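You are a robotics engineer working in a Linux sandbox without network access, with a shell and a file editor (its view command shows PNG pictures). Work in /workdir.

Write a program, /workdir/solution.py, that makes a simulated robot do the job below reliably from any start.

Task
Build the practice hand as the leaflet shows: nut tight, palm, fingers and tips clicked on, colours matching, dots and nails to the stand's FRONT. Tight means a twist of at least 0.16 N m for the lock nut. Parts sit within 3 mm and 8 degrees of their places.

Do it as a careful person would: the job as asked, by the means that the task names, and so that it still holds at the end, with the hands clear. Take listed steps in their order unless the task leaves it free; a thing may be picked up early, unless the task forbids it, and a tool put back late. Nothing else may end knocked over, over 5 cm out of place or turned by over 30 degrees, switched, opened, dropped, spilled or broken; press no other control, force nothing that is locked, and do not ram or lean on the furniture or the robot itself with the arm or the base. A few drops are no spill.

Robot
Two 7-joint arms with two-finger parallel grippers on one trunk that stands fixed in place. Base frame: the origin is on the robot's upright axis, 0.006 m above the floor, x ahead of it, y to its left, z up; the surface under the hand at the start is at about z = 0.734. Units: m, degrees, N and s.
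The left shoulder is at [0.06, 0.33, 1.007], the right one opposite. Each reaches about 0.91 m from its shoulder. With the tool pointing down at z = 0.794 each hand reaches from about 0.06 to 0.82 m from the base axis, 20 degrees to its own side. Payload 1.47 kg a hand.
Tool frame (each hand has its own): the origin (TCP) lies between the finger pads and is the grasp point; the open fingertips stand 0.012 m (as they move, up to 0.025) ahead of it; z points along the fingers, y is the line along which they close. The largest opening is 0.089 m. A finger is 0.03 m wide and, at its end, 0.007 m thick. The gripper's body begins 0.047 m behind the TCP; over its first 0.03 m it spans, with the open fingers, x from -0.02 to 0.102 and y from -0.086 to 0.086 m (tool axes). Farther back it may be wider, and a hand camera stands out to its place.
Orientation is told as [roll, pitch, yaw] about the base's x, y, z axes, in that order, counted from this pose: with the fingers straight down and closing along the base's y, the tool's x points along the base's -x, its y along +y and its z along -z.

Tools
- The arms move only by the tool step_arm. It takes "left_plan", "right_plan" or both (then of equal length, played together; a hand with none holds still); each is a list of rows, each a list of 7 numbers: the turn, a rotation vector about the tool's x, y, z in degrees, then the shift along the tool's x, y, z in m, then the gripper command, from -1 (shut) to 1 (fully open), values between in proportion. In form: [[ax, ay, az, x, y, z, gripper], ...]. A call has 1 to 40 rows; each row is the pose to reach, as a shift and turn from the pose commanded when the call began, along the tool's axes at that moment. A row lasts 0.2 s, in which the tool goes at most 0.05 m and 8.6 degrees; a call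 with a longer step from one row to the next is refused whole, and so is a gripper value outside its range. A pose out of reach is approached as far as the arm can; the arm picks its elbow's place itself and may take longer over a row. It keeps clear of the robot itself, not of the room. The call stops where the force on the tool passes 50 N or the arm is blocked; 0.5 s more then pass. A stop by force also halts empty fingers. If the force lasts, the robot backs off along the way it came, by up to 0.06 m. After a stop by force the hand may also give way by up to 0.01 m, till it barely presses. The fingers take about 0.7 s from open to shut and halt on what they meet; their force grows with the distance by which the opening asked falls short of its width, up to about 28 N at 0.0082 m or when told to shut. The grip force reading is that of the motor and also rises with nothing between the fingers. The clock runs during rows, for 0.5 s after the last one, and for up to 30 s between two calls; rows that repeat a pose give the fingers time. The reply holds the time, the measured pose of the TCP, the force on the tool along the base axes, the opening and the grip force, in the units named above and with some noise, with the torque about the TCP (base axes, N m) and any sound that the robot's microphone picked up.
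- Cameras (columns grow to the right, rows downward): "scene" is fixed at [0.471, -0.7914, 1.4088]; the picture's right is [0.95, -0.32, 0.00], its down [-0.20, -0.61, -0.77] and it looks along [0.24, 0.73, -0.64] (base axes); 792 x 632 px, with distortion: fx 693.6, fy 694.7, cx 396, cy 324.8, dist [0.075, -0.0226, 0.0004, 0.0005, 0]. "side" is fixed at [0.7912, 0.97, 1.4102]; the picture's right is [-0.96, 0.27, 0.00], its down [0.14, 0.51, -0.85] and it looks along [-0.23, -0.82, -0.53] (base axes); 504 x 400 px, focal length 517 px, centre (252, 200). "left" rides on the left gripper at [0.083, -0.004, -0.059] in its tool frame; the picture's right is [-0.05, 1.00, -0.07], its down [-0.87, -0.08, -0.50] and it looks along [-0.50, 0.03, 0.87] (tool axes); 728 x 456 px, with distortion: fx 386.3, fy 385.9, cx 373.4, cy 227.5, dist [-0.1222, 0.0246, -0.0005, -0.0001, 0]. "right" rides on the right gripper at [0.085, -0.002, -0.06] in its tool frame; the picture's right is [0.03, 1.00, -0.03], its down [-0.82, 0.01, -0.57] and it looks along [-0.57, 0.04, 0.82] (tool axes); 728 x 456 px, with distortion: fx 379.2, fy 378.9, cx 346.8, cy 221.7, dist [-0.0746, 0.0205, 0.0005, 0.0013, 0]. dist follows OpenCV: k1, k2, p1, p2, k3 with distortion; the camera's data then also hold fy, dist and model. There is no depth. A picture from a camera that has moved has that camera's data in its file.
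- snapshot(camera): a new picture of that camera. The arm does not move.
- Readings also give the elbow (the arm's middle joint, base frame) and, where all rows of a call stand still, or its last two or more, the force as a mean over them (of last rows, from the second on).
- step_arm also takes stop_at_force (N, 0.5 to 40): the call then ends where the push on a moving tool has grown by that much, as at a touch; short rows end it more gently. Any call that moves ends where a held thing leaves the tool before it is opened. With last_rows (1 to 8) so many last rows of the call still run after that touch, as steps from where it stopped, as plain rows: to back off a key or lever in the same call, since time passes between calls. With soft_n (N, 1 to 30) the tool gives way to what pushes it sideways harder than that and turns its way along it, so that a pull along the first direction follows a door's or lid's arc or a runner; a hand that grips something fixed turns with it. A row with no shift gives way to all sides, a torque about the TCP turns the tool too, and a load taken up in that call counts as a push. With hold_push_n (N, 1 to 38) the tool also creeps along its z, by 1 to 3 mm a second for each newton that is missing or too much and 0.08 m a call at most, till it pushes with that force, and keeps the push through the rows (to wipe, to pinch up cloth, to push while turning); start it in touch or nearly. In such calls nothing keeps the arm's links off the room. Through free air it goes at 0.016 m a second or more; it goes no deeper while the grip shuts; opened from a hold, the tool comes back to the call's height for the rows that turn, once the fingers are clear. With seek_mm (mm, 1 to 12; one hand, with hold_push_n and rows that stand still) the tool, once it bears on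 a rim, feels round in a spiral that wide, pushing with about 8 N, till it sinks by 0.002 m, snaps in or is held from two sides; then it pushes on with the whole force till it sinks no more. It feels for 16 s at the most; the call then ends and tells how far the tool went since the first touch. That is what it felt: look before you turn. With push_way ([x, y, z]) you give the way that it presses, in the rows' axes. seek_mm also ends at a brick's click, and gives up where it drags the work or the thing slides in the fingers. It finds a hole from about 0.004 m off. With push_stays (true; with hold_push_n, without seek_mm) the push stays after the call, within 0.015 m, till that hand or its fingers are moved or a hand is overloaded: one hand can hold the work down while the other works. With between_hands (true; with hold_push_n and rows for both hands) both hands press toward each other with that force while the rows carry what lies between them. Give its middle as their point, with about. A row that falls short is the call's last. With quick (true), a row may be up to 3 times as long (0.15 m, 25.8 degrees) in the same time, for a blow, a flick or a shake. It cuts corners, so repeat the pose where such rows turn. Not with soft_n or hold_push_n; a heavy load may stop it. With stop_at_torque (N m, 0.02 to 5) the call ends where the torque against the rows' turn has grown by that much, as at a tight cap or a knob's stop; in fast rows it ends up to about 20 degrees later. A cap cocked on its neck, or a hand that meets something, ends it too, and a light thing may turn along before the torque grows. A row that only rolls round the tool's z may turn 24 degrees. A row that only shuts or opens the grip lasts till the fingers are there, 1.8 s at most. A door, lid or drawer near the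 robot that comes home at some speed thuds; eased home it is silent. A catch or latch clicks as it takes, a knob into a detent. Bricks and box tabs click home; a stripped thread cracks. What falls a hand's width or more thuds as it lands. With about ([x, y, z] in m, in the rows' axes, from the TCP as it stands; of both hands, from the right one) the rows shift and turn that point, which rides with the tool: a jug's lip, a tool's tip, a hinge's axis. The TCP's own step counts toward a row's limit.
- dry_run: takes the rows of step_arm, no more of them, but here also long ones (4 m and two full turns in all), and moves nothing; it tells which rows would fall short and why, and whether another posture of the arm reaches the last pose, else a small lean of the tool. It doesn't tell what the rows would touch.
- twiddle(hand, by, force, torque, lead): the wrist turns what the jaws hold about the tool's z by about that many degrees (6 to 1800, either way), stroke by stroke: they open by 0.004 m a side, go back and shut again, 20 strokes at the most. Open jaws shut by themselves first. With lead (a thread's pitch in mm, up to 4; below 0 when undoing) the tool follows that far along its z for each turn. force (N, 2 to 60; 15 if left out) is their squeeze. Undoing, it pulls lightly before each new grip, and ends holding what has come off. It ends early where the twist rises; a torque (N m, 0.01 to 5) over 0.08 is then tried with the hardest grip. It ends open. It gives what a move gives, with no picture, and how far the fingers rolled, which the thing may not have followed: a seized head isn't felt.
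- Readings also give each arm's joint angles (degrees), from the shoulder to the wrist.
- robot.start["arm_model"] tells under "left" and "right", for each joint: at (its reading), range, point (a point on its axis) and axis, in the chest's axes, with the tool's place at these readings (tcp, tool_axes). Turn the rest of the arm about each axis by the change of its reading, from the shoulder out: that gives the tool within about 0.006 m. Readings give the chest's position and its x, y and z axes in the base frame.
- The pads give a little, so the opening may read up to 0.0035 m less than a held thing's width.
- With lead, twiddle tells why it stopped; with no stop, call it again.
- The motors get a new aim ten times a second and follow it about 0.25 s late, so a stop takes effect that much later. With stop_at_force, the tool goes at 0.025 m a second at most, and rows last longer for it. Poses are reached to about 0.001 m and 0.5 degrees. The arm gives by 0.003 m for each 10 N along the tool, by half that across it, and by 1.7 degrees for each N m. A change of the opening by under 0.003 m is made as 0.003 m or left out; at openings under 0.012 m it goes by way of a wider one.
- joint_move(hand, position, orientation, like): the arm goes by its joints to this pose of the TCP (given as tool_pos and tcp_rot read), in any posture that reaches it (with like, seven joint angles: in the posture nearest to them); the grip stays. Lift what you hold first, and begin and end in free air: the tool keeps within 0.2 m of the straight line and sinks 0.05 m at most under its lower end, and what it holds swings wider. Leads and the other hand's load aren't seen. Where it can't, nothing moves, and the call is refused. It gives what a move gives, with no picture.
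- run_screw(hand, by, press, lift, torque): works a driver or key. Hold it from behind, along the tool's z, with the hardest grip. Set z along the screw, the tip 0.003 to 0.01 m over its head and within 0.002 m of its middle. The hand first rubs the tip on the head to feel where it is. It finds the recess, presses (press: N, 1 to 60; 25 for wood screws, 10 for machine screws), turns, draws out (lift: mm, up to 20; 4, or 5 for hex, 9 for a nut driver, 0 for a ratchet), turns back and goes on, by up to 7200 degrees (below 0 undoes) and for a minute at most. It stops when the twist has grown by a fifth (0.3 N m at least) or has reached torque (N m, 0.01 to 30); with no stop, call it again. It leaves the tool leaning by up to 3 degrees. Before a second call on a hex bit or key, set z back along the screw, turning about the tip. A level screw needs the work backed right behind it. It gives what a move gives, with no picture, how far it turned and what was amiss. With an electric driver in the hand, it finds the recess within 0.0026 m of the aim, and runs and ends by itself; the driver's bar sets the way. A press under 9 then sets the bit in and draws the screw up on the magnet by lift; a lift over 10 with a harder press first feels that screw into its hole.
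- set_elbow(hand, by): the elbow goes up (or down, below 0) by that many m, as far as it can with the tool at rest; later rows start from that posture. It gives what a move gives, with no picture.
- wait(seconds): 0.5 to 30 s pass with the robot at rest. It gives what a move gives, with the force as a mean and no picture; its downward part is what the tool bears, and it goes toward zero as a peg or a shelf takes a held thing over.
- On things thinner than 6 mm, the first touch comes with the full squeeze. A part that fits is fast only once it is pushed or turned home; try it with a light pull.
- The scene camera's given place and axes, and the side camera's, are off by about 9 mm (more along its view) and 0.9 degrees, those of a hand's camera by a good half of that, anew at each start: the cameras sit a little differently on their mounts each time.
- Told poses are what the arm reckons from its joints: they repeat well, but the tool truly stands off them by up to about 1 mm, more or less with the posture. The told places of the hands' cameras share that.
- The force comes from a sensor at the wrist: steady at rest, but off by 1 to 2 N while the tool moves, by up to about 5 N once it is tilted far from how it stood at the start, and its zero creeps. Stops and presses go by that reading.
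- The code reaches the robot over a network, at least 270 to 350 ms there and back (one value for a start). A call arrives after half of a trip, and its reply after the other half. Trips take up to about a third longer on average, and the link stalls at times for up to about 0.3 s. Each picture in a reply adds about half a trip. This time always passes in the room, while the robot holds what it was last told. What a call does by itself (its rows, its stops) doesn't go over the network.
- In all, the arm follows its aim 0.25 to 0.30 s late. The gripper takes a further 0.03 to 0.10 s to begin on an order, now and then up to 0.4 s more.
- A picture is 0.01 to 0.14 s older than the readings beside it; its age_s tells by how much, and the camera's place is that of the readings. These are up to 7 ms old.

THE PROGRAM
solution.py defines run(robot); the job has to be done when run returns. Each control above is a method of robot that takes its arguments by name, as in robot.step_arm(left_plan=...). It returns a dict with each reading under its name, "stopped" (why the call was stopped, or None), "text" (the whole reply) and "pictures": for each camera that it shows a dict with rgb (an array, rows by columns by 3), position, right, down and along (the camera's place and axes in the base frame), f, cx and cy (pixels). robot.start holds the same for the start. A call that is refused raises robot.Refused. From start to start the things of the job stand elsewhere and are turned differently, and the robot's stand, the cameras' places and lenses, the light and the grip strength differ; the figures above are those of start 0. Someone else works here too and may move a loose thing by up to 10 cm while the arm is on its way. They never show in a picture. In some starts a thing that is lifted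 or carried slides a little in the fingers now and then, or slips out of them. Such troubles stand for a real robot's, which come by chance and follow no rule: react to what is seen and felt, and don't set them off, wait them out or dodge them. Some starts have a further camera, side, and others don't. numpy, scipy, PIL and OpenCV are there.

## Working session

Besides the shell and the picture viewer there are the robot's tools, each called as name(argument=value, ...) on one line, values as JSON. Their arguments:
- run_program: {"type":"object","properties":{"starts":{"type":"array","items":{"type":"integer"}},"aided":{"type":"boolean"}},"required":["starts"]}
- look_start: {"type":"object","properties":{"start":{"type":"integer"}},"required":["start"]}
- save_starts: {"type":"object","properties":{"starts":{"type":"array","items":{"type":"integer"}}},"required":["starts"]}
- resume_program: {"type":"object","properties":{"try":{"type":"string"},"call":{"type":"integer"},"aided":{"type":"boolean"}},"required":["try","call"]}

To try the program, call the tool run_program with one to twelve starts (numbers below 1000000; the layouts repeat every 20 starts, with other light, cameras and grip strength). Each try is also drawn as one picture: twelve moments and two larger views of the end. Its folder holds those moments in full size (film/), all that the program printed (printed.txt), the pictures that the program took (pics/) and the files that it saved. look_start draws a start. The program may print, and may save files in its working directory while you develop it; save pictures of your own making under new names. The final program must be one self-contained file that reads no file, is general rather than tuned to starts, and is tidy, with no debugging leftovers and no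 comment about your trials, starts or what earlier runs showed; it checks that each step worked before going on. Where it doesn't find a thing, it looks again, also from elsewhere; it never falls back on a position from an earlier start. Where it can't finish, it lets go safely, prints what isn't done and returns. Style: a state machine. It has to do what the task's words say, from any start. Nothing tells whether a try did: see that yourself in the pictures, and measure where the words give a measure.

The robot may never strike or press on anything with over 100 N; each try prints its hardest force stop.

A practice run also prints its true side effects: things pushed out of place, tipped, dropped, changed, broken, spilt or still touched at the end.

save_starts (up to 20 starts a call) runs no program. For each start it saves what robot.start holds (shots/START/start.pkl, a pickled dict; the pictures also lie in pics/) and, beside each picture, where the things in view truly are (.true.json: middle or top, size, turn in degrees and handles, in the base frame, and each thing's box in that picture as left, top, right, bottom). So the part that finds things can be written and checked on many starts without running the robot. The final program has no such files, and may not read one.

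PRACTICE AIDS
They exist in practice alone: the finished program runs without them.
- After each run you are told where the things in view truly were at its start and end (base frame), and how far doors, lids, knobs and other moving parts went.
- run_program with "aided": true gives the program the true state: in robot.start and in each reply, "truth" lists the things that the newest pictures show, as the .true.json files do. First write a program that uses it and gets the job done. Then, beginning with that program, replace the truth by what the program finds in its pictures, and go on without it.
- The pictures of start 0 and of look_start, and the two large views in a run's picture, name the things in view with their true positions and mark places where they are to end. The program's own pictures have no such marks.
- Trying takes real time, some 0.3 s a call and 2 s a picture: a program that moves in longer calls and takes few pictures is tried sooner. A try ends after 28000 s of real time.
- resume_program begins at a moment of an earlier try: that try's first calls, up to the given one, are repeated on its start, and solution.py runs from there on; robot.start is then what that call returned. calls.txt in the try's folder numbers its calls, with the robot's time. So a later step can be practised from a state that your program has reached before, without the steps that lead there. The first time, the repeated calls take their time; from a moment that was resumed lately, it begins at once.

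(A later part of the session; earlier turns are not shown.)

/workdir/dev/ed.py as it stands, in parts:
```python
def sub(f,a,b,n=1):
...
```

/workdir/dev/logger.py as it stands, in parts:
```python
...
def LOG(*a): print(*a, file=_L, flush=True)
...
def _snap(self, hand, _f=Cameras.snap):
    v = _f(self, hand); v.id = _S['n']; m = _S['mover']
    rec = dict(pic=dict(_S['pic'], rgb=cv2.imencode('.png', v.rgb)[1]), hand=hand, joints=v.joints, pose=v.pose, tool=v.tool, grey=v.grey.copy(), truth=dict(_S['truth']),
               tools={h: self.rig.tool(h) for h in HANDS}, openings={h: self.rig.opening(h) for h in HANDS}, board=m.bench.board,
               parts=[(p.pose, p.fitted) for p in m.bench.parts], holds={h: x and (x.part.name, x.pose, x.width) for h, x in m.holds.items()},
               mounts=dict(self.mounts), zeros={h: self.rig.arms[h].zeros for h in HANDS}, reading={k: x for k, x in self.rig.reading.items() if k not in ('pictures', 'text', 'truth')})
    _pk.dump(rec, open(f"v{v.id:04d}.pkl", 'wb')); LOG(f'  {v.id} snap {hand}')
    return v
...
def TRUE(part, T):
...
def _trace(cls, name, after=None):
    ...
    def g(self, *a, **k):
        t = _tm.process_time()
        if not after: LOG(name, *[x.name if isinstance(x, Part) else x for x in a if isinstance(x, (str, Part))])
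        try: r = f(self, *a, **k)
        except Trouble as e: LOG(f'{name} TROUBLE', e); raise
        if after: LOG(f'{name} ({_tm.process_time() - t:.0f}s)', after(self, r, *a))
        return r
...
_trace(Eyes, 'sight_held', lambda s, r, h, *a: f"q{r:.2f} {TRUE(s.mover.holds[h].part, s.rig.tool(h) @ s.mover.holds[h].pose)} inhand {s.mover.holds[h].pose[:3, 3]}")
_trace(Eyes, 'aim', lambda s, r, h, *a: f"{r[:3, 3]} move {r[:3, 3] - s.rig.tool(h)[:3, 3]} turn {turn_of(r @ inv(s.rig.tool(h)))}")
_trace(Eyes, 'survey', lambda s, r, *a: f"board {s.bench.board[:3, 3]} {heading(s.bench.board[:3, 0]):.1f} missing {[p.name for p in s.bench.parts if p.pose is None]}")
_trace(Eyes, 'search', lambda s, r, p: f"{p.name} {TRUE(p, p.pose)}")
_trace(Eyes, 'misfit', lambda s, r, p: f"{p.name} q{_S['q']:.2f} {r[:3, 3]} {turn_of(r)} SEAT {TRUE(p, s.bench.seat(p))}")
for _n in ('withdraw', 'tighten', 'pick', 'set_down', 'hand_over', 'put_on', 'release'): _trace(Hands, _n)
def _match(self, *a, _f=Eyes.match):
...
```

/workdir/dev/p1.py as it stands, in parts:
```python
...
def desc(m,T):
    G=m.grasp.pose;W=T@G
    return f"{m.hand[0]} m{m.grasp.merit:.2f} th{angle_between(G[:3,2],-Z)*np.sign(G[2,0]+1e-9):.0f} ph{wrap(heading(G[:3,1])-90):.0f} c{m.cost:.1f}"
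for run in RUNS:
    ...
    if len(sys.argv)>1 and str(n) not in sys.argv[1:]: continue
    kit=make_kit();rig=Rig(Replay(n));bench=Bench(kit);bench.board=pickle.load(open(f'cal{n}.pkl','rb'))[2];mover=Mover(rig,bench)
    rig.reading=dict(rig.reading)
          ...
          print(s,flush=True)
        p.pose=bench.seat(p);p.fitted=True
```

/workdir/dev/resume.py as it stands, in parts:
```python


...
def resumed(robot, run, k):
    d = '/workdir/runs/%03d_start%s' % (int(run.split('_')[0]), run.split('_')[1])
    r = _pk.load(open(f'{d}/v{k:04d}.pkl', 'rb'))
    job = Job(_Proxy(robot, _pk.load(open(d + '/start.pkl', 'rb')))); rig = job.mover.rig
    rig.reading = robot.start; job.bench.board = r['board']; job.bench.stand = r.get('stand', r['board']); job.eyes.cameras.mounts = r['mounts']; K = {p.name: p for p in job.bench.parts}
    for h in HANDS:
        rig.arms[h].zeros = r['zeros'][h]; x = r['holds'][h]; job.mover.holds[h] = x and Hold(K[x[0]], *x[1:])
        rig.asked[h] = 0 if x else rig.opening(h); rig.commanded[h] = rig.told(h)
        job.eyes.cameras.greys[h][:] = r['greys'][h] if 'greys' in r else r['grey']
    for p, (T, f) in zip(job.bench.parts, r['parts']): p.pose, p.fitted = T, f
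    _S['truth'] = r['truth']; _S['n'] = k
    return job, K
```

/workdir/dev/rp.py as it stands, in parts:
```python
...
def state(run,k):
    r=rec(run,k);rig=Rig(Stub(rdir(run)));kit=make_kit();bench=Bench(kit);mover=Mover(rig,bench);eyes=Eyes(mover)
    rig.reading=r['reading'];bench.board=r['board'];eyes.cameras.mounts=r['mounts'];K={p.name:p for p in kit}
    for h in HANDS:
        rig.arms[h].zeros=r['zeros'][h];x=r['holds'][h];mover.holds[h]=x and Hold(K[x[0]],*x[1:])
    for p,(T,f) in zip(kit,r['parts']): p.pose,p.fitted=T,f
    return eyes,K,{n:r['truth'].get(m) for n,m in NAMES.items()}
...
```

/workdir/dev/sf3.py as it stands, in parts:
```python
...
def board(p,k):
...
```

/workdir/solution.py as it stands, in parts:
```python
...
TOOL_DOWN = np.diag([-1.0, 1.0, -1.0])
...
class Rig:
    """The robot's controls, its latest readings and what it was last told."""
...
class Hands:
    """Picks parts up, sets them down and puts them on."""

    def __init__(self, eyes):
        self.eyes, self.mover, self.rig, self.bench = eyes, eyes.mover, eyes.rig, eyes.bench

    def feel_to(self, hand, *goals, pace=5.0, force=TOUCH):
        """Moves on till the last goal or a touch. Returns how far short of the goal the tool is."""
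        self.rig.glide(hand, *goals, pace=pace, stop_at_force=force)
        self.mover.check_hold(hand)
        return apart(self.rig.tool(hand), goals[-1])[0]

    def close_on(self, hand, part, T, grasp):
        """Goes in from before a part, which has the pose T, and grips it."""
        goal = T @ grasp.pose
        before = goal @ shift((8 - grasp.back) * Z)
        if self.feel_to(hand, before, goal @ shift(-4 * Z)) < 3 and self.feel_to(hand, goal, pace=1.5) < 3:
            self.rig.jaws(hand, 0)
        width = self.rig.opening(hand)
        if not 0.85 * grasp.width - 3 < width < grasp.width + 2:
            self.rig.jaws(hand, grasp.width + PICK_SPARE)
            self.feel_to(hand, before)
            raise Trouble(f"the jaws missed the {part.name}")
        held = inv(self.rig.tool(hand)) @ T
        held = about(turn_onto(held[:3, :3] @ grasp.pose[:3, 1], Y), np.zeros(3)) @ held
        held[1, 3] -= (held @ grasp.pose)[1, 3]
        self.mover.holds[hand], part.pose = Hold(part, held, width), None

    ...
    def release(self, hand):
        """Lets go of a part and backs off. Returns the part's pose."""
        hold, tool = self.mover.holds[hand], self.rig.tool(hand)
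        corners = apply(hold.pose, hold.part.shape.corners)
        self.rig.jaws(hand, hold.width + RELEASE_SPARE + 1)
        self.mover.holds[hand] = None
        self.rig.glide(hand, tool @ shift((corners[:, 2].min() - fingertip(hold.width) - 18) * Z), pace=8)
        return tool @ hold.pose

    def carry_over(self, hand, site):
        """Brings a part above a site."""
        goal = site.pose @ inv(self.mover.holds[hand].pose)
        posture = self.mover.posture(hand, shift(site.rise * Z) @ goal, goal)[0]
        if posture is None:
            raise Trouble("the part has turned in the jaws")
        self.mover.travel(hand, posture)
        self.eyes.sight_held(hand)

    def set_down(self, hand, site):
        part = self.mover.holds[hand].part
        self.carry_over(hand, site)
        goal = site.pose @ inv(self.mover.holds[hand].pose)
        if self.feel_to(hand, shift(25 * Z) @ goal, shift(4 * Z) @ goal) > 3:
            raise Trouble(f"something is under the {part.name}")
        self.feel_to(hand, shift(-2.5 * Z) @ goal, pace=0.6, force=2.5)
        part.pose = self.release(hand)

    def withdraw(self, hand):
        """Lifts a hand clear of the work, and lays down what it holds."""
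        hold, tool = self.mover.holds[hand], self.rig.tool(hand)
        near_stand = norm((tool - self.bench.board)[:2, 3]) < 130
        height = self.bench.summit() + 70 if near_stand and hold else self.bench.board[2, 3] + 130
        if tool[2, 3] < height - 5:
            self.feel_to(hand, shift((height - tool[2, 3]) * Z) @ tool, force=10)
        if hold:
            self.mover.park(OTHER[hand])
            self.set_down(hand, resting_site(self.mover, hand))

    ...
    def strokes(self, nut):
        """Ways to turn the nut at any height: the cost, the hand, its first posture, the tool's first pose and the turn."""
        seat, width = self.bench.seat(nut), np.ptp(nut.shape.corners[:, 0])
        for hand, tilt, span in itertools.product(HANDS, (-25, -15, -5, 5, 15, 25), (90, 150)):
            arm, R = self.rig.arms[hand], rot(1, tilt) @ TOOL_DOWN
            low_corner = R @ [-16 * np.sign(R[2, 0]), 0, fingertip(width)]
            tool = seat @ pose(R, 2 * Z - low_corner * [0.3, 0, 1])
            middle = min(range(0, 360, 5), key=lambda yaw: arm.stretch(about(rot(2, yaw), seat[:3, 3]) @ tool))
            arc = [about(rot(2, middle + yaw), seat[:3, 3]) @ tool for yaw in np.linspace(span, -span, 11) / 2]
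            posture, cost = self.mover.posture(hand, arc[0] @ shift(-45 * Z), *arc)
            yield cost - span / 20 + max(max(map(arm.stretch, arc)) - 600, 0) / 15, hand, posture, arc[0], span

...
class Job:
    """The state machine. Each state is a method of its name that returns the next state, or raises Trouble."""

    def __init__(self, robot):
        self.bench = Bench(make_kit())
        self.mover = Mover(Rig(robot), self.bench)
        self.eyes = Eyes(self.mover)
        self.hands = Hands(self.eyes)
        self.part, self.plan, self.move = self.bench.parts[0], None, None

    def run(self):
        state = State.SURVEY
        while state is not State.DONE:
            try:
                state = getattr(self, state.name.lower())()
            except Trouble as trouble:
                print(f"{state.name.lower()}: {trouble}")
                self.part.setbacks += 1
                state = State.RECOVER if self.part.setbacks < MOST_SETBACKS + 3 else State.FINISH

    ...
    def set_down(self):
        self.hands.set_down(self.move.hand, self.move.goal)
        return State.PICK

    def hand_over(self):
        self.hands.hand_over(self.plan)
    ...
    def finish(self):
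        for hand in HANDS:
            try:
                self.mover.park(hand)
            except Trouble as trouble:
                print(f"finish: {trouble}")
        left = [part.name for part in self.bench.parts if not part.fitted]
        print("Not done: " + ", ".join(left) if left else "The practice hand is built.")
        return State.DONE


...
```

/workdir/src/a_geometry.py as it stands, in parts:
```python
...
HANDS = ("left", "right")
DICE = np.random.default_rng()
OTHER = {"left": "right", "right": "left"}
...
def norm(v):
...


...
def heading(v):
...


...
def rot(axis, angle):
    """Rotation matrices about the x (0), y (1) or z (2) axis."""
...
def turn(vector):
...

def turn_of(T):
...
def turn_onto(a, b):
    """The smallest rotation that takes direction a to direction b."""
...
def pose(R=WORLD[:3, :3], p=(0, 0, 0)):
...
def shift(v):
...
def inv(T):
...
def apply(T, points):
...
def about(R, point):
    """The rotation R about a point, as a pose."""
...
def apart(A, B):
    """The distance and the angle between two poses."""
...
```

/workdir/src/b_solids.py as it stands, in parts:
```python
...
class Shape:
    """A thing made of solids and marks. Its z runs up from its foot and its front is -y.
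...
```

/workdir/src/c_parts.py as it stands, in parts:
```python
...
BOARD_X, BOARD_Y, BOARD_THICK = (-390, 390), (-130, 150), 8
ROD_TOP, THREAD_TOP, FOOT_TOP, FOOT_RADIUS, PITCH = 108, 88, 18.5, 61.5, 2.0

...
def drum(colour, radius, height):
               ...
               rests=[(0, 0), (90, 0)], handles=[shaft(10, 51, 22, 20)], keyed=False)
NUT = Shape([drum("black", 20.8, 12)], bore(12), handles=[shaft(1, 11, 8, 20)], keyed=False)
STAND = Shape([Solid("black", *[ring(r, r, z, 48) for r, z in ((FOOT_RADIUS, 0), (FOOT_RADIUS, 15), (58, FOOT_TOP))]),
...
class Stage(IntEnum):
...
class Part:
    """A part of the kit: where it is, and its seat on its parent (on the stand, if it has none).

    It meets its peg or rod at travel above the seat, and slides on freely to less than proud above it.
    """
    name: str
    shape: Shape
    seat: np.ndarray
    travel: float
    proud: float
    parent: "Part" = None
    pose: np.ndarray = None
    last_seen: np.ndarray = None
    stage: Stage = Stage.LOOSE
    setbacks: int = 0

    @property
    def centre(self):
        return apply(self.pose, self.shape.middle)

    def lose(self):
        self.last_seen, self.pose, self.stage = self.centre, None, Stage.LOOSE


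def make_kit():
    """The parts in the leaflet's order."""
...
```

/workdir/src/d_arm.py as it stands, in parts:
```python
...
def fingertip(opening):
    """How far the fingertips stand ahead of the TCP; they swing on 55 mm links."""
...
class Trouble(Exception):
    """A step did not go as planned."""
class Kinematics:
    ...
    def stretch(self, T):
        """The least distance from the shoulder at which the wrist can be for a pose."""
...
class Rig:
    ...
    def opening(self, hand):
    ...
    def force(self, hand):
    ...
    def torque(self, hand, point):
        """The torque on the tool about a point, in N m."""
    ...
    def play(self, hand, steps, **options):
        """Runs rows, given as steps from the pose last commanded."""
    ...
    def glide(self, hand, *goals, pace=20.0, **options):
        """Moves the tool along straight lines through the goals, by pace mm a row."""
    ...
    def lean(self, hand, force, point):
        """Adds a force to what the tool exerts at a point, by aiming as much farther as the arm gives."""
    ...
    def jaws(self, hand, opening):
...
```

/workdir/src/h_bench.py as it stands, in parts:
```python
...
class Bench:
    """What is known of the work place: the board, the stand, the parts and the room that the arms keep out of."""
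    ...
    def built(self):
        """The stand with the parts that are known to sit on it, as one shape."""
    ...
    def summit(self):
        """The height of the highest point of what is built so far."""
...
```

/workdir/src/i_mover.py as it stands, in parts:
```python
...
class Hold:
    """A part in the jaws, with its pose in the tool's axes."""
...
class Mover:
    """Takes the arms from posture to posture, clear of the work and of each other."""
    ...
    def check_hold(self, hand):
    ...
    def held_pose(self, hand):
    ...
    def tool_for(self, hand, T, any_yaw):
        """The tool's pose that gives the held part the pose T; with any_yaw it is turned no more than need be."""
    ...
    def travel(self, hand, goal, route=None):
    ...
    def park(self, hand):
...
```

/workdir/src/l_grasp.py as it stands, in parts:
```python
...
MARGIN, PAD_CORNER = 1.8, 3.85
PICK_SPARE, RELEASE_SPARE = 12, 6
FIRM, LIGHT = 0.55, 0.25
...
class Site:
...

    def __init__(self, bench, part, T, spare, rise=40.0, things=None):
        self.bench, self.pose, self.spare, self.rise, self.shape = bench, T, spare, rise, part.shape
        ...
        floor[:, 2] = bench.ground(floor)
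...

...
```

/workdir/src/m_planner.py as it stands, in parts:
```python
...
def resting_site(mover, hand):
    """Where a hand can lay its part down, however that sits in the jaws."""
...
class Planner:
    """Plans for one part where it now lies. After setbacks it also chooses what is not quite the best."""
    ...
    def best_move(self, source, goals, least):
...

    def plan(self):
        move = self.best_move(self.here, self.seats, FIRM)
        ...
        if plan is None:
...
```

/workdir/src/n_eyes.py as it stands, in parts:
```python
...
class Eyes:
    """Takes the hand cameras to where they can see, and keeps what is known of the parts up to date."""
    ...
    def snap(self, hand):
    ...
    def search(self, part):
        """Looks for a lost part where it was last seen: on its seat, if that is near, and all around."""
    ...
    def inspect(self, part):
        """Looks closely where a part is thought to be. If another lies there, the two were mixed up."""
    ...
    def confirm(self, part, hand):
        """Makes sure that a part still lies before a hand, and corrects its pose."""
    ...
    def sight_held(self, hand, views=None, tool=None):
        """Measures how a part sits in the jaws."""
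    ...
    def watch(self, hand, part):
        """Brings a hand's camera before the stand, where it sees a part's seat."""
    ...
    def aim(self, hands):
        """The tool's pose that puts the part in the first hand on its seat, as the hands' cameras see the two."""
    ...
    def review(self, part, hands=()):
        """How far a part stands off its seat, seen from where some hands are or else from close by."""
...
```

```bash
cd /workdir && cat > src/o_hands.py <<'EOF'
# ---------------------------------------------------------------- handling

TOUCH = 5.0
PUSHES = (10, 16, 22, 28, 34, 40, 42)
TIGHT = 0.27  # N m; well over the 0.16 that is asked for


class Hands:
    """Picks parts up, sets them down and puts them on."""

    def __init__(self, eyes):
        self.eyes, self.mover, self.rig, self.bench = eyes, eyes.mover, eyes.rig, eyes.bench
        self.unloaded = np.zeros(3)

    def feel_to(self, hand, *goals, pace=5.0, force=TOUCH):
        """Moves on till the last goal or a touch. Returns how far short of the goal the tool is."""
        self.rig.glide(hand, *goals, pace=pace, stop_at_force=force)
        self.mover.check_hold(hand)
        return apart(self.rig.tool(hand), goals[-1])[0]

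    def to_height(self, hand, height, **options):
        tool = self.rig.tool(hand)
        return self.feel_to(hand, shift((height - tool[2, 3]) * Z) @ tool, **options)

    def tare(self, hand):
        self.unloaded, self.rig.clicks = self.rig.force(hand), 0

    def bear(self, hand, push, point):
        """Bears straight down at a point with a force, and yields sideways. Returns the push then felt."""
        self.rig.lean(hand, self.rig.force(hand) - self.unloaded - push * Z, point)
        self.mover.check_hold(hand)
        return self.rig.force(hand)[2] - self.unloaded[2]

    def close_on(self, hand, part, T, grasp):
        """Goes in from before a part, which has the pose T, and grips it."""
        goal = T @ grasp.pose
        before = goal @ shift((8 - grasp.back) * Z)
        if self.feel_to(hand, before, goal @ shift(-4 * Z)) < 3 and self.feel_to(hand, goal, pace=1.5) < 3:
            self.tare(hand)
            self.rig.jaws(hand, 0)
        width = self.rig.opening(hand)
        if not 0.85 * grasp.width - 3 < width < grasp.width + 2:
            self.rig.jaws(hand, grasp.width + PICK_SPARE)
            self.feel_to(hand, before)
            raise Trouble(f"the jaws missed the {part.name}")
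        held = inv(self.rig.tool(hand)) @ T
        held = about(turn_onto(held[:3, :3] @ grasp.pose[:3, 1], Y), np.zeros(3)) @ held
        held[1, 3] -= (held @ grasp.pose)[1, 3]
        self.mover.holds[hand], part.pose, part.stage = Hold(part, held, width), None, Stage.LOOSE

    def take(self, part, move):
        self.mover.park(OTHER[move.hand])
        self.rig.jaws(move.hand, move.grasp.width + PICK_SPARE)
        self.mover.travel(move.hand, move.posture)
        self.eyes.confirm(part, move.hand)
        self.close_on(move.hand, part, part.pose, move.grasp)

    def pick(self, part, move):
        self.take(part, move)
        self.to_height(move.hand, self.rig.tool(move.hand)[2, 3] + LIFT, force=10)
        self.eyes.sight_held(move.hand)

    def release(self, hand):
        """Lets go of a part and backs off. Returns the part's pose."""
        hold, tool = self.mover.holds[hand], self.rig.tool(hand)
        corners = apply(hold.pose, hold.part.shape.corners)
        self.rig.jaws(hand, hold.width + RELEASE_SPARE + 1)
        self.mover.holds[hand] = None
        self.feel_to(hand, tool @ shift((corners[:, 2].min() - fingertip(hold.width) - 18) * Z), force=10)
        return tool @ hold.pose

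    def carry_over(self, hand, site):
        """Brings a part above a site."""
        goal = site.pose @ inv(self.mover.holds[hand].pose)
        posture = self.mover.posture(hand, shift(site.rise * Z) @ goal, goal)[0]
        if posture is None:
            raise Trouble("the part has turned in the jaws")
        self.mover.travel(hand, posture)
        self.eyes.sight_held(hand)

    def set_down(self, hand, site):
        part = self.mover.holds[hand].part
        self.carry_over(hand, site)
        goal = self.mover.tool_for(hand, site.pose, True)
        if self.feel_to(hand, shift(25 * Z) @ goal, shift(4 * Z) @ goal) > 3:
            raise Trouble(f"something is under the {part.name}")
        self.feel_to(hand, shift(-2.5 * Z) @ goal, pace=0.6, force=2.5)
        part.pose = self.release(hand)

    def withdraw(self, hand):
        """Lifts a hand clear of the work, and lays down what it holds."""
        hold, tool = self.mover.holds[hand], self.rig.tool(hand)
        near_stand = norm((tool - self.bench.stand)[:2, 3]) < 130
        height = self.bench.summit() + 90 if near_stand and hold else self.bench.board[2, 3] + 130
        if tool[2, 3] < height - 5:
            self.to_height(hand, height, force=10)
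        if hold:
            self.mover.park(OTHER[hand])
            self.set_down(hand, resting_site(self.mover, hand))

    def let_go(self, hand):
        """Lowers what a hand still holds till it touches, and leaves it there."""
        if self.mover.holds[hand]:
            self.to_height(hand, self.bench.board[2, 3], pace=2)
            self.release(hand)
            self.withdraw(hand)

    def hand_over(self, plan):
        giver, taker, grasp = plan.move.hand, plan.takeover.hand, plan.takeover.grasp
        hold = self.mover.holds[giver]
        self.mover.travel(giver, plan.meeting)
        self.rig.jaws(taker, grasp.width + 2 * PICK_SPARE)
        self.mover.travel(taker, plan.takeover.posture)
        self.mover.check_hold(giver)
        self.eyes.sight_held(giver, [self.eyes.snap(hand) for hand in HANDS])
        self.close_on(taker, hold.part, self.mover.held_pose(giver), grasp)
        self.release(giver)
        self.mover.park(giver)
        self.mover.check_hold(taker)

    def put_on(self, hand, site):
        """Slides the part in a hand onto its peg or rod. Returns the hands whose cameras see it there."""
        part = self.mover.holds[hand].part
        self.carry_over(hand, site)
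        goal = self.mover.tool_for(hand, self.bench.seat(part), not part.shape.keyed)
        self.feel_to(hand, shift(site.rise * Z) @ goal, shift((part.travel + 7) * Z) @ goal)
        onlookers = [hand, OTHER[hand]][:1 + self.eyes.watch(OTHER[hand], part)]
        for tries in (0, 1, 7, 16):
            self.mover.check_hold(hand)
            goal = self.eyes.aim(onlookers)
            if apart(goal, self.rig.tool(hand))[1] > 35 or self.feel_to(hand, shift((part.travel + 3) * Z) @ goal, pace=2) > 3:
                raise Trouble(f"the {part.name} can't be lined up in this grip")
            if any(self.slide_on(hand, goal, k) for k in range(tries)):
                return onlookers
        raise Trouble(f"the {part.name} doesn't go on")

    def slide_on(self, hand, goal, k):
        """Lowers a part at the k-th point of a spiral round the aim. Where it meets the rim it is lifted again."""
        hold = self.mover.holds[hand]
        part, seat = hold.part, (goal @ hold.pose)[:3, 3]
        if k:
            aside = rot(2, 137.5 * k) @ [0.7 * np.sqrt(k), 0, part.travel + 2.5]
            self.feel_to(hand, shift(aside) @ about(rot(2, (0, 5, -5)[k % 3] * part.shape.keyed), seat) @ goal, pace=1.5)
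        self.tare(hand)
        for _ in range(3):
            self.to_height(hand, goal[2, 3] - 2, pace=0.6 if part.shape.keyed else 1.2, force=4)
            touched = self.rig.tool(hand)[2, 3]
            self.bear(hand, 7, seat)
            if self.rig.tool(hand)[2, 3] < goal[2, 3] + part.proud:
                return True
            if self.rig.tool(hand)[2, 3] > touched - 0.7:
                break
        self.to_height(hand, goal[2, 3] + part.travel + 2.5, pace=1.5, force=15)
        return False

    def push_home(self, part):
        """Pushes a part down on its seat, a keyed one harder and harder till it clicks, and lets go of it."""
        if part.stage is Stage.MOUNTED:
            self.take(part, Planner(self.mover, part).on_its_seat())
        hand = next(hand for hand in HANDS if self.mover.holds[hand])
        seat, lowest = self.bench.seat(part)[:3, 3], self.rig.tool(hand)[2, 3] - part.proud - 2
        for push in PUSHES:
            self.bear(hand, push, seat)
            if self.rig.clicks or not part.shape.keyed or self.rig.tool(hand)[2, 3] < lowest:
                break
        fast = self.rig.clicks or not part.shape.keyed or any(self.bear(hand, -3.5, seat) < -2.2 for _ in range(3))
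        self.bear(hand, 0.5, seat)
        part.pose, part.stage = self.bench.seat(part), Stage.MOUNTED
        self.release(hand)
        if not fast:
            raise Trouble(f"the {part.name} did not click home")

    def strokes(self, seat):
        """Ways to turn the nut at any height: the cost, the hand, its first posture, the tool's first pose and the turn."""
        for hand, tilt, span in itertools.product(HANDS, (-25, -15, -5, 5, 15, 25), (90, 150)):
            arm, R = self.rig.arms[hand], rot(1, tilt) @ TOOL_DOWN
            low_corner = R @ [-16 * np.sign(R[2, 0]), 0, fingertip(NUT_WIDTH)]
            tool = seat @ pose(R, 3 * Z - low_corner * [0.3, 0, 1])
            middle = min(range(0, 360, 5), key=lambda yaw: arm.stretch(about(rot(2, yaw), seat[:3, 3]) @ tool))
            arc = [about(rot(2, middle + yaw), seat[:3, 3]) @ tool for yaw in np.linspace(span / 2, -span / 2 - 15, 11)]
            posture, cost = self.mover.posture(hand, arc[0] @ shift(-45 * Z), *arc)
            yield cost - span / 20 + max(max(map(arm.stretch, arc)) - 600, 0) / 15, hand, posture, arc[0], span

    def stroke(self, hand, arc, axis):
        """Grips the nut and turns it along an arc; where it resists, on in small steps. Returns the twist it bears."""
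        self.tare(hand)
        free = self.rig.torque(hand, axis)[2]
        self.rig.jaws(hand, 0)
        if abs(self.rig.opening(hand) - NUT_WIDTH) > 4:
            raise Trouble("the jaws missed the nut")
        holding_down = shift(-8 * GIVE * arc[0][2, :3])
        self.rig.glide(hand, *[T @ holding_down for T in arc], stop_at_torque=0.3)
        for _ in range(8):
            if not 0.11 < free - self.rig.torque(hand, axis)[2] < TIGHT:
                break
            self.bear(hand, 10, axis)
            tool = self.rig.tool(hand)
            self.rig.play(hand, [inv(tool) @ about(rot(2, -2), axis) @ tool] * 3)
        return free - self.rig.torque(hand, axis)[2]

    def tighten(self, nut):
        """Screws the nut down stroke by stroke, pressing the stand to the board meanwhile."""
        seat = self.bench.seat(nut)
        for hand in HANDS:
            if self.mover.holds[hand]:
                nut.pose, nut.stage = self.release(hand), Stage.MOUNTED
        _, hand, posture, start, span = min(self.strokes(seat), key=itemgetter(0))
        if posture is None:
            raise Trouble("the nut is out of reach")
        self.mover.park(OTHER[hand])
        self.rig.jaws(hand, NUT_WIDTH + PICK_SPARE)
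        self.mover.travel(hand, posture)
        if self.feel_to(hand, start) > 3:
            raise Trouble("the jaws don't get round the nut")
        arc = [about(rot(2, -a), seat[:3, 3]) @ shift(-PITCH * a / 360 * Z) @ start for a in np.arange(0, span + 1, 7.5)]
        for _ in range(3200 // span):
            try:
                twist = self.stroke(hand, arc, seat[:3, 3])
            finally:
                self.rig.jaws(hand, NUT_WIDTH + 8)
            if twist > 0.15:
                break
            self.rig.glide(hand, *arc[np.argmin([apart(T, self.rig.tool(hand))[1] for T in arc])::-1])
        self.feel_to(hand, self.rig.tool(hand) @ shift(-45 * Z), force=10)
        nut.pose = seat
        if twist < 0.8 * TIGHT:
            raise Trouble("the nut is not tight")


EOF
cat > src/p_job.py <<'EOF'
# ---------------------------------------------------------------- the job

MOST_SETBACKS = 15
PLACE_TOLERANCE, TURN_TOLERANCE = 3, 8


class State(Enum):
    CHOOSE = auto()
    SURVEY = auto()
    LOCATE = auto()
    PICK = auto()
    SET_DOWN = auto()
    HAND_OVER = auto()
    PUT_ON = auto()
    FASTEN = auto()
    CHECK = auto()
    RECOVER = auto()
    FINISH = auto()
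    DONE = auto()


class Job:
    """The state machine. Each state is a method of its name that returns the next state, or raises Trouble."""

    def __init__(self, robot):
        self.bench = Bench(make_kit())
        self.mover = Mover(Rig(robot), self.bench)
        self.eyes = Eyes(self.mover)
        self.hands = Hands(self.eyes)
        self.part, self.plan, self.move, self.onlookers = None, None, None, ()
        self.off_seat = set()

    def run(self):
        state = State.CHOOSE
        while state is not State.DONE:
            try:
                state = getattr(self, state.name.lower())()
            except (Trouble, ValueError, cv2.error) as trouble:
                print(f"{state.name.lower()}: {trouble}")
                self.part.setbacks += 1
                state = State.RECOVER if self.part.setbacks < MOST_SETBACKS + 3 else State.FINISH

    def choose(self):
        self.part = next((part for part in self.bench.parts if part.stage < Stage.CHECKED), None)
        if self.part is None or self.part.setbacks >= MOST_SETBACKS:
            return State.FINISH
        return State.LOCATE if self.bench.surveyed else State.SURVEY

    def survey(self):
        self.eyes.survey(DICE.uniform(-50, 50, 3) * [1, 1, 0] * min(self.part.setbacks, 1))
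        self.bench.surveyed = True
        return State.CHOOSE

    def locate(self):
        part, self.onlookers = self.part, ()
        if part.pose is None and part.last_seen is not None:
            self.eyes.search(part)
        if part.pose is None:
            part.setbacks += 1
            return State.SURVEY
        if part.stage is Stage.LOOSE:
            self.eyes.inspect(part)
            return State.PICK
        self.eyes.review(part)
        return State.FASTEN if part.stage is Stage.MOUNTED else State.CHECK

    def pick(self):
        self.plan = Planner(self.mover, self.part).plan()
        self.move = self.plan.move
        self.hands.pick(self.part, self.move)
        return State.PUT_ON if self.plan.seats else State.HAND_OVER if self.plan.takeover else State.SET_DOWN

    def set_down(self):
        self.hands.set_down(self.move.hand, self.move.goal)
        return State.LOCATE

    def hand_over(self):
        self.hands.hand_over(self.plan)
        self.move = self.plan.takeover
        return State.PUT_ON

    def put_on(self):
        self.onlookers = self.hands.put_on(self.move.hand, self.move.goal)
        return State.FASTEN

    def fasten(self):
        if self.part.shape is NUT:
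            self.onlookers = ()
            self.hands.tighten(self.part)
        else:
            self.hands.push_home(self.part)
        self.part.stage = Stage.FAST
        return State.CHECK

    def check(self):
        """A part that is seen off its seat is fastened once more. If that doesn't help, it is named at the end."""
        distance, angle = self.eyes.review(self.part, self.onlookers)
        if distance < PLACE_TOLERANCE and angle < TURN_TOLERANCE:
            self.off_seat.discard(self.part)
        elif self.part not in self.off_seat:
            self.off_seat.add(self.part)
            self.part.stage = Stage.MOUNTED
            raise Trouble(f"the {self.part.name} is {distance:.1f} mm and {angle:.0f} degrees off its seat")
        self.part.pose, self.part.stage = self.bench.seat(self.part), Stage.CHECKED
        return State.CHOOSE

    def recover(self):
        if self.bench.board is not None:
            for hand in sorted(HANDS, key=lambda hand: self.mover.holds[hand] is not None):
                self.hands.withdraw(hand)
        return State.CHOOSE

    def finish(self):
        for step, hand in itertools.product((self.hands.let_go, self.mover.park), HANDS):
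            try:
                step(hand)
            except Trouble as trouble:
                print(f"finish: {trouble}")
        left = [part.name for part in self.bench.parts if part.stage < Stage.CHECKED or part in self.off_seat]
        print("Not done: " + ", ".join(left) if left else "The practice hand is built.")
        return State.DONE


def run(robot):
    Job(robot).run()
EOF
cd dev && python - <<'EOF'
from ed import sub
sub('src/p_job.py','''        self.hands.set_down(self.move.hand, self.move.goal)
        return State.LOCATE''','''        self.hands.set_down(self.move.hand, self.move.goal)
        self.part.moves += 1
        self.part.setbacks += self.part.moves > 2
        return State.CHOOSE''')
sub('src/c_parts.py','    setbacks: int = 0\n','    moves: int = 0\n    setbacks: int = 0\n')
sub('src/c_parts.py','NUT = Shape([drum("black", 20.8, 12)]','NUT = Shape([drum("black", NUT_WIDTH / 2, 12)]')
sub('src/c_parts.py','FOOT_RADIUS, PITCH = 108, 88, 18.5, 61.5, 2.0','FOOT_RADIUS = 108, 88, 18.5, 61.5\nNUT_WIDTH, PITCH = 41.6, 2.0')
sub('src/l_grasp.py','PICK_SPARE, RELEASE_SPARE = 12, 6','PICK_SPARE, RELEASE_SPARE, LIFT = 12, 6, 40')
sub('src/l_grasp.py','rise=40.0','rise=LIFT')
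sub('src/m_planner.py','''    def plan(self):''','''    def on_its_seat(self):
        """A move that grips the part where it sits on its seat."""
        move = self.best_move(self.here, [self.here], LIGHT)
        if move is None:
            raise Trouble(f"no way to grip the {self.part.name} on its seat")
        return move

    def plan(self):''')
sub('dev/logger.py','parts=[(p.pose, p.fitted) for p in m.bench.parts]','stand=m.bench.stand, greys={h: g.copy() for h, g in self.greys.items()}, parts=[(p.pose, int(p.stage)) for p in m.bench.parts]')
sub('dev/logger.py',"""_trace(Eyes, 'aim', lambda s, r, h, *a: f"{r[:3, 3]} move {r[:3, 3] - s.rig.tool(h)[:3, 3]} turn {turn_of(r @ inv(s.rig.tool(h)))}")""",
"""def _aim(s, r, hs):
    h = hs[0]; _S['aim'] = r @ s.mover.holds[h].pose
    return f"{len(hs)} {r[:3, 3]} move {(_S['aim'] - s.mover.held_pose(h))[:3, 3]} turn {turn_of(r @ inv(s.rig.tool(h)))}"
_trace(Eyes, 'aim', _aim)
def _standerr(s):
    t = _S['truth'].get('practice hand stand'); T = s.bench.stand
    return f"{T[:2, 3]} {heading(T[:3, 0]):.1f} true {np.array(t['centre'][:2]) * 1e3} {t['yaw']}" if t else ''
def support(*a, _f=support):
    _S['sup'] = _f(*a); return _S['sup']
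_trace(Eyes, 'track', lambda s, r, *a: f"s{_S['sup']:.2f} {_standerr(s)}")
_trace(Hands, 'slide_on', lambda s, r, h, g, k: f"{s.mover.holds[h].part.name} k{k} {r} off {(s.mover.held_pose(h) - _S['aim'])[:3, 3]}")
_trace(Hands, 'stroke', lambda s, r, *a: f"{r:.2f}")
def _release(self, h, _f=Hands.release):
    p = self.mover.holds[h].part
    LOG('release', p.name, *([f"clicks {self.rig.clicks} off", (self.mover.held_pose(h) - _S['aim'])[:3, 3]] if p.stage > 1 and 'aim' in _S else [])); return _f(self, h)
Hands.release = _release
def _state(name):
    f = getattr(Job, name)
    def g(self):
        try: return f(self)
        except Trouble as e: LOG(f"!! {name} [{self.part.name}] n{_S['n']}:", e); raise
        except Exception: LOG('!! CRASH', _tb.format_exc()); raise
    setattr(Job, name, g)
for _s in list(State)[:-1]: _state(_s.name.lower())""")
sub('dev/logger.py',"""_trace(Eyes, 'misfit', lambda s, r, p: f"{p.name} q{_S['q']:.2f} {r[:3, 3]} {turn_of(r)} SEAT {TRUE(p, s.bench.seat(p))}")""",
"""_trace(Eyes, 'on_seat', lambda s, r, p, v: f"{p.name} q{r[0]:.2f} {(inv(s.bench.seat(p)) @ r[1])[:3, 3]} {turn_of(inv(s.bench.seat(p)) @ r[1])} SEAT {TRUE(p, s.bench.seat(p))}")""")
sub('dev/logger.py',"'put_on', 'release')","'put_on')")
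sub('dev/logger.py',"""        try: r = f(self, *a, **k)
        except Trouble as e: LOG(f'{name} TROUBLE', e); raise
""","""        r = f(self, *a, **k)
""")
for f in ('dev/resume.py','dev/rp.py'):
    s=open('/workdir/'+f).read()
    s=s.replace("p.pose, p.fitted = T, f","p.pose, p.stage = T, Stage(f if 'stand' in r else 1 + 3 * f)").replace("p.pose,p.fitted=T,f","p.pose,p.stage=T,Stage(f if 'stand' in r else 1+3*f)")
    s=s.replace("bench.board=r['board'];","bench.board=r['board'];bench.stand=r.get('stand',r['board']);").replace("_S['truth'] = r['truth'];","job.bench.surveyed = True; _S['truth'] = r['truth'];")
    open('/workdir/'+f,'w').write(s)
sub('dev/p1.py',"[2];mover","[2];bench.stand=bench.board;mover");sub('dev/p1.py','p.fitted=True','p.stage=Stage.CHECKED')
sub('dev/p1.py',"c{m.cost:.1f}\"","c{m.cost:.1f} e{np.degrees(np.arccos(-(m.goal.pose@G)[2,2])):.0f}\"")
EOF
grep -n fitted ../src/*.py; export OMP_NUM_THREADS=1; (timeout 550 python p1.py 3 4 5 7 8 9 10 > /tmp/p1a.txt &  timeout 550 python p1.py 2 11 12 14 17 20 21 26 > /tmp/p1b.txt; wait); cat /tmp/p1a.txt /tmp/p1b.txt | grep -E '==|palm|FAIL|HO|\].*\].*\]'; sed -n 1,32p /tmp/p1a.txt
```

```text
../src/k_parts_find.py:144:        """A guess fitted to the edges, and its quality."""
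== 3 [694.  62. 741.]
palm [ 765. -108.] t0: FAIL
thumb finger [683. 326.] t89: [l m0.10 th90 ph100 c1.1 e15 6s] [l m0.25 th55 ph90 c1.9 e55 32s] [l m1.01 th25 ph-180 c-0.7 e25 1s]
middle finger [725. 189.] t0: [l m1.06 th-15 ph-90 c-2.1 e15 13s] [l m1.02 th-50 ph0 c-3.0 e50 1s]
thumb tip [ 553. -150.] t88: [l m0.74 th5 ph100 c3.2 e5 46s] [r m0.61 th50 ph-10 c-0.6 e50 1s]
index tip [ 745. -321.] t86: [r m0.77 th90 ph90 c4.5 e90 8s] [l m0.78 th-35 ph10 c-1.1 e35 1s]
middle tip [589. -86.] t89: [l m0.74 th80 ph90 c3.7 e80 12s] [l m0.80 th50 ph-180 c-0.3 e50 1s]
ring tip [ 607. -344.] t66: [r m0.58 th-10 ph-90 c1.7 e10 49s] [l m0.80 th-60 ph0 c-0.3 e60 1s]
little tip [844. -81.] t83: FAIL
== 4 [702.  62. 756.]
palm [ 704. -140.] t96: [r m0.84 th-90 ph-80 c-4.1 e9 8s] HO l m1.05 th-70 ph0 c0.0 e70
thumb finger [790. 288.] t88: [l m0.63 th90 ph170 c6.8 e90 7s] [l m1.01 th25 ph-180 c0.7 e25 1s]
middle finger [753. 191.] t90: [l m0.56 th90 ph80 c6.7 e90 13s] [l m0.95 th-50 ph10 c-2.0 e50 1s]
ring finger [746. 333.] t0: [l m1.06 th25 ph0 c-2.2 e25 12s] [l m1.00 th50 ph-170 c-2.5 e50 1s]
thumb tip [ 573. -152.] t87: [r m0.35 th-30 ph-90 c1.8 e30 36s] [r m0.78 th50 ph0 c-0.2 e50 1s]
index tip [ 601. -293.] t87: [r m0.73 th80 ph90 c2.7 e80 11s] [l m0.80 th45 ph-170 c0.0 e45 0s]
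middle tip [578. -16.] t87: [r m0.21 th-35 ph-90 c2.6 e35 20s] [r m0.75 th40 ph-20 c-0.9 e40 1s]
ring tip [ 583. -196.] t87: [l m0.22 th-30 ph-90 c3.2 e30 38s] [l m0.80 th-60 ph0 c0.9 e60 1s]
little tip [ 780. -108.] t93: [r m0.46 th-70 ph-170 c3.6 e17 7s] [l m0.26 th-25 ph-170 c3.8 e25 39s] [l m0.53 th45 ph-170 c0.0 e45 1s]
== 5 [691. 129. 751.]
palm [766. -39.] t0: [l m1.02 th60 ph-180 c-0.1 e60 0s]
thumb finger [659. 304.] t88: [l m0.56 th-35 ph0 c0.9 e35 6s] [l m1.01 th25 ph-180 c-2.0 e25 1s]
middle finger [713. 255.] t89: [l m0.16 th90 ph100 c7.9 e90 16s] [l m1.00 th-25 ph10 c-2.2 e25 1s]
ring finger [687. 410.] t89: [l m0.74 th75 ph90 c1.9 e75 6s] [l m1.05 th45 ph-180 c-2.3 e45 1s]
thumb tip [611. -83.] t88: [r m0.31 th-25 ph-90 c3.3 e25 28s] [r m0.76 th-60 ph170 c0.3 e60 1s]
index tip [ 600. -186.] t85: [r m0.86 th80 ph90 c2.2 e80 15s] [l m0.78 th-35 ph10 c-1.3 e35 1s]
middle tip [634. -24.] t87: [l m0.29 th-35 ph-90 c1.8 e35 47s] [l m0.83 th50 ph-180 c-0.9 e50 1s]
ring tip [ 612. -291.] t89: [r m0.70 th85 ph90 c3.5 e85 8s] [l m0.78 th65 ph170 c2.4 e65 1s]
== 2 [674. 192. 747.]
palm [750.  25.] t0: [l m1.02 th60 ph-180 c-1.8 e60 0s]
thumb finger [787. 393.] t88: [l m0.27 th-55 ph-90 c1.7 e55 16s] [l m1.05 th-15 ph0 c-2.3 e15 1s]
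index finger [678. 539.] t90: [l m0.63 th90 ph80 c4.8 e90 29s] [l m1.06 th-35 ph0 c-2.9 e35 1s]
thumb tip [694.  17.] t90: [l m0.66 th90 ph80 c6.6 e90 9s] [l m0.91 th5 ph-180 c1.1 e5 1s]
index tip [ 695. -128.] t87: [r m0.64 th80 ph80 c3.9 e80 16s] [l m0.82 th-30 ph0 c-1.6 e30 1s]
middle tip [558. 107.] t91: [l m0.86 th85 ph90 c3.0 e85 15s] [l m0.80 th50 ph-180 c-0.3 e50 1s]
ring tip [661. -50.] t85: [l m0.21 th-35 ph-90 c1.8 e35 49s] [l m0.80 th-60 ph0 c-0.5 e60 1s]
little tip [655.  20.] t91: [r m0.75 th90 ph0 c5.0 e90 9s] [l m0.97 th0 ph0 c-0.8 e0 1s]
== 11 [697.  63. 742.]
collar [848. 173.] t10: [l m0.71 th20 ph-160 c1.9 e20 5s] [l m0.83 th-40 ph120 c-2.0 e40 2s]
palm [ 746. -114.] t0: [r m0.97 th-50 ph-180 c-1.8 e50 0s]
thumb finger [822. 108.] t90: FAIL
index finger [756. 390.] t0: [l m1.06 th20 ph90 c-2.3 e20 15s] [l m1.05 th-30 ph90 c-3.1 e30 1s]
middle finger [755. 169.] t0: [l m1.06 th35 ph90 c-3.1 e35 12s] [l m0.99 th50 ph-170 c-2.0 e50 1s]
ring finger [763. 312.] t88: [l m0.56 th60 ph90 c1.6 e60 6s] [l m1.00 th50 ph-170 c-2.0 e50 1s]
thumb tip [ 564. -150.] t87: [r m0.23 th65 ph90 c3.2 e65 26s] [r m0.79 th45 ph0 c-0.4 e45 1s]
index tip [ 531. -311.] t72: [r m0.48 th70 ph110 c2.4 e70 29s] [l m0.75 th-35 ph20 c-0.8 e35 1s]
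middle tip [581. -26.] t88: [l m0.23 th-35 ph-90 c2.5 e35 36s] [l m0.77 th55 ph-170 c0.1 e55 1s]
ring tip [ 583. -314.] t90: [r m0.17 th65 ph80 c4.1 e65 23s] [l m0.50 th15 ph-150 c1.5 e15 1s]
little tip [ 676. -220.] t95: [r m0.16 th-35 ph-170 c4.4 e35 12s] [l m0.69 th65 ph-170 c0.7 e65 1s]
== 12 [684.  80. 749.]
collar [605. 254.] t170: [l m0.72 th-130 ph100 c-1.5 e40 4s] HO r m0.82 th50 ph-40 c0.0 e50
palm [731. -87.] t90: [r m0.68 th95 ph90 c-2.9 e5 7s] HO l m1.06 th-80 ph0 c0.0 e80
thumb finger [744. 341.] t89: [l m0.96 th90 ph100 c4.3 e90 7s] [l m1.01 th25 ph-180 c-0.7 e25 1s]
middle finger [723. 206.] t90: [l m1.01 th85 ph90 c4.2 e85 15s] [l m1.05 th-40 ph0 c-2.5 e40 1s]
little finger [710. 295.] t88: [l m0.19 th-85 ph-80 c1.0 e7 9s] [l m0.96 th90 ph90 c3.2 e90 10s] [l m0.99 th-30 ph0 c-2.4 e30 1s]
thumb tip [ 664. -382.] t87: [r m0.36 th65 ph90 c2.5 e65 27s] [r m0.76 th-60 ph170 c0.2 e60 1s]
index tip [ 593. -229.] t87: [r m0.86 th80 ph90 c2.8 e80 28s] [l m0.78 th-35 ph10 c-1.3 e35 1s]
middle tip [547. -73.] t85: [r m0.86 th80 ph90 c2.2 e80 22s] [l m0.80 th50 ph-180 c-0.3 e50 1s]
ring tip [ 817. -131.] t93: [r m0.25 th130 ph90 c1.9 e43 8s] [l m0.75 th80 ph90 c2.9 e80 10s] [l m0.80 th60 ph-180 c0.8 e60 1s]
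== 3 [694.  62. 741.]
collar [524. 269.] t8: [l m0.82 th-40 ph-160 c-1.6 e40 2s]
sleeve [ 713. -279.] t0: [r m1.06 th30 ph160 c-2.8 e30 1s]
nut [604. 334.] t1: [l m0.77 th20 ph-180 c-2.0 e20 1s]
palm [ 765. -108.] t0: FAIL
thumb finger [683. 326.] t89: [l m0.10 th90 ph100 c1.1 e15 6s] [l m0.25 th55 ph90 c1.9 e55 32s] [l m1.01 th25 ph-180 c-0.7 e25 1s]
index finger [704. 385.] t0: [l m1.06 th-35 ph0 c-0.1 e35 0s]
middle finger [725. 189.] t0: [l m1.06 th-15 ph-90 c-2.1 e15 13s] [l m1.02 th-50 ph0 c-3.0 e50 1s]
ring finger [715. 340.] t0: [l m1.00 th-10 ph10 c4.3 e10 1s]
little finger [712. 226.] t0: [l m1.02 th40 ph-180 c-2.8 e40 1s]
thumb tip [ 553. -150.] t88: [l m0.74 th5 ph100 c3.2 e5 46s] [r m0.61 th50 ph-10 c-0.6 e50 1s]
index tip [ 745. -321.] t86: [r m0.77 th90 ph90 c4.5 e90 8s] [l m0.78 th-35 ph10 c-1.1 e35 1s]
middle tip [589. -86.] t89: [l m0.74 th80 ph90 c3.7 e80 12s] [l m0.80 th50 ph-180 c-0.3 e50 1s]
ring tip [ 607. -344.] t66: [r m0.58 th-10 ph-90 c1.7 e10 49s] [l m0.80 th-60 ph0 c-0.3 e60 1s]
little tip [844. -81.] t83: FAIL
== 4 [702.  62. 756.]
collar [581.  78.] t13: [l m0.78 th-40 ph-100 c-1.8 e40 2s]
sleeve [ 657. -312.] t0: [r m1.05 th30 ph-160 c-2.8 e30 1s]
nut [647. 335.] t1: [l m0.77 th20 ph160 c-2.0 e20 1s]
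palm [ 704. -140.] t96: [r m0.84 th-90 ph-80 c-4.1 e9 8s] HO l m1.05 th-70 ph0 c0.0 e70
thumb finger [790. 288.] t88: [l m0.63 th90 ph170 c6.8 e90 7s] [l m1.01 th25 ph-180 c0.7 e25 1s]
index finger [762. 389.] t0: [l m0.94 th30 ph-40 c3.7 e30 0s]
middle finger [753. 191.] t90: [l m0.56 th90 ph80 c6.7 e90 13s] [l m0.95 th-50 ph10 c-2.0 e50 1s]
ring finger [746. 333.] t0: [l m1.06 th25 ph0 c-2.2 e25 12s] [l m1.00 th50 ph-170 c-2.5 e50 1s]
little finger [741. 221.] t0: [l m0.91 th55 ph-170 c-0.3 e55 1s]
thumb tip [ 573. -152.] t87: [r m0.35 th-30 ph-90 c1.8 e30 36s] [r m0.78 th50 ph0 c-0.2 e50 1s]
index tip [ 601. -293.] t87: [r m0.73 th80 ph90 c2.7 e80 11s] [l m0.80 th45 ph-170 c0.0 e45 0s]
middle tip [578. -16.] t87: [r m0.21 th-35 ph-90 c2.6 e35 20s] [r m0.75 th40 ph-20 c-0.9 e40 1s]
ring tip [ 583. -196.] t87: [l m0.22 th-30 ph-90 c3.2 e30 38s] [l m0.80 th-60 ph0 c0.9 e60 1s]
little tip [ 780. -108.] t93: [r m0.46 th-70 ph-170 c3.6 e17 7s] [l m0.26 th-25 ph-170 c3.8 e25 39s] [l m0.53 th45 ph-170 c0.0 e45 1s]
== 5 [691. 129. 751.]
collar [536. 234.] t10: [l m0.82 th-40 ph-160 c-1.6 e40 2s]
```

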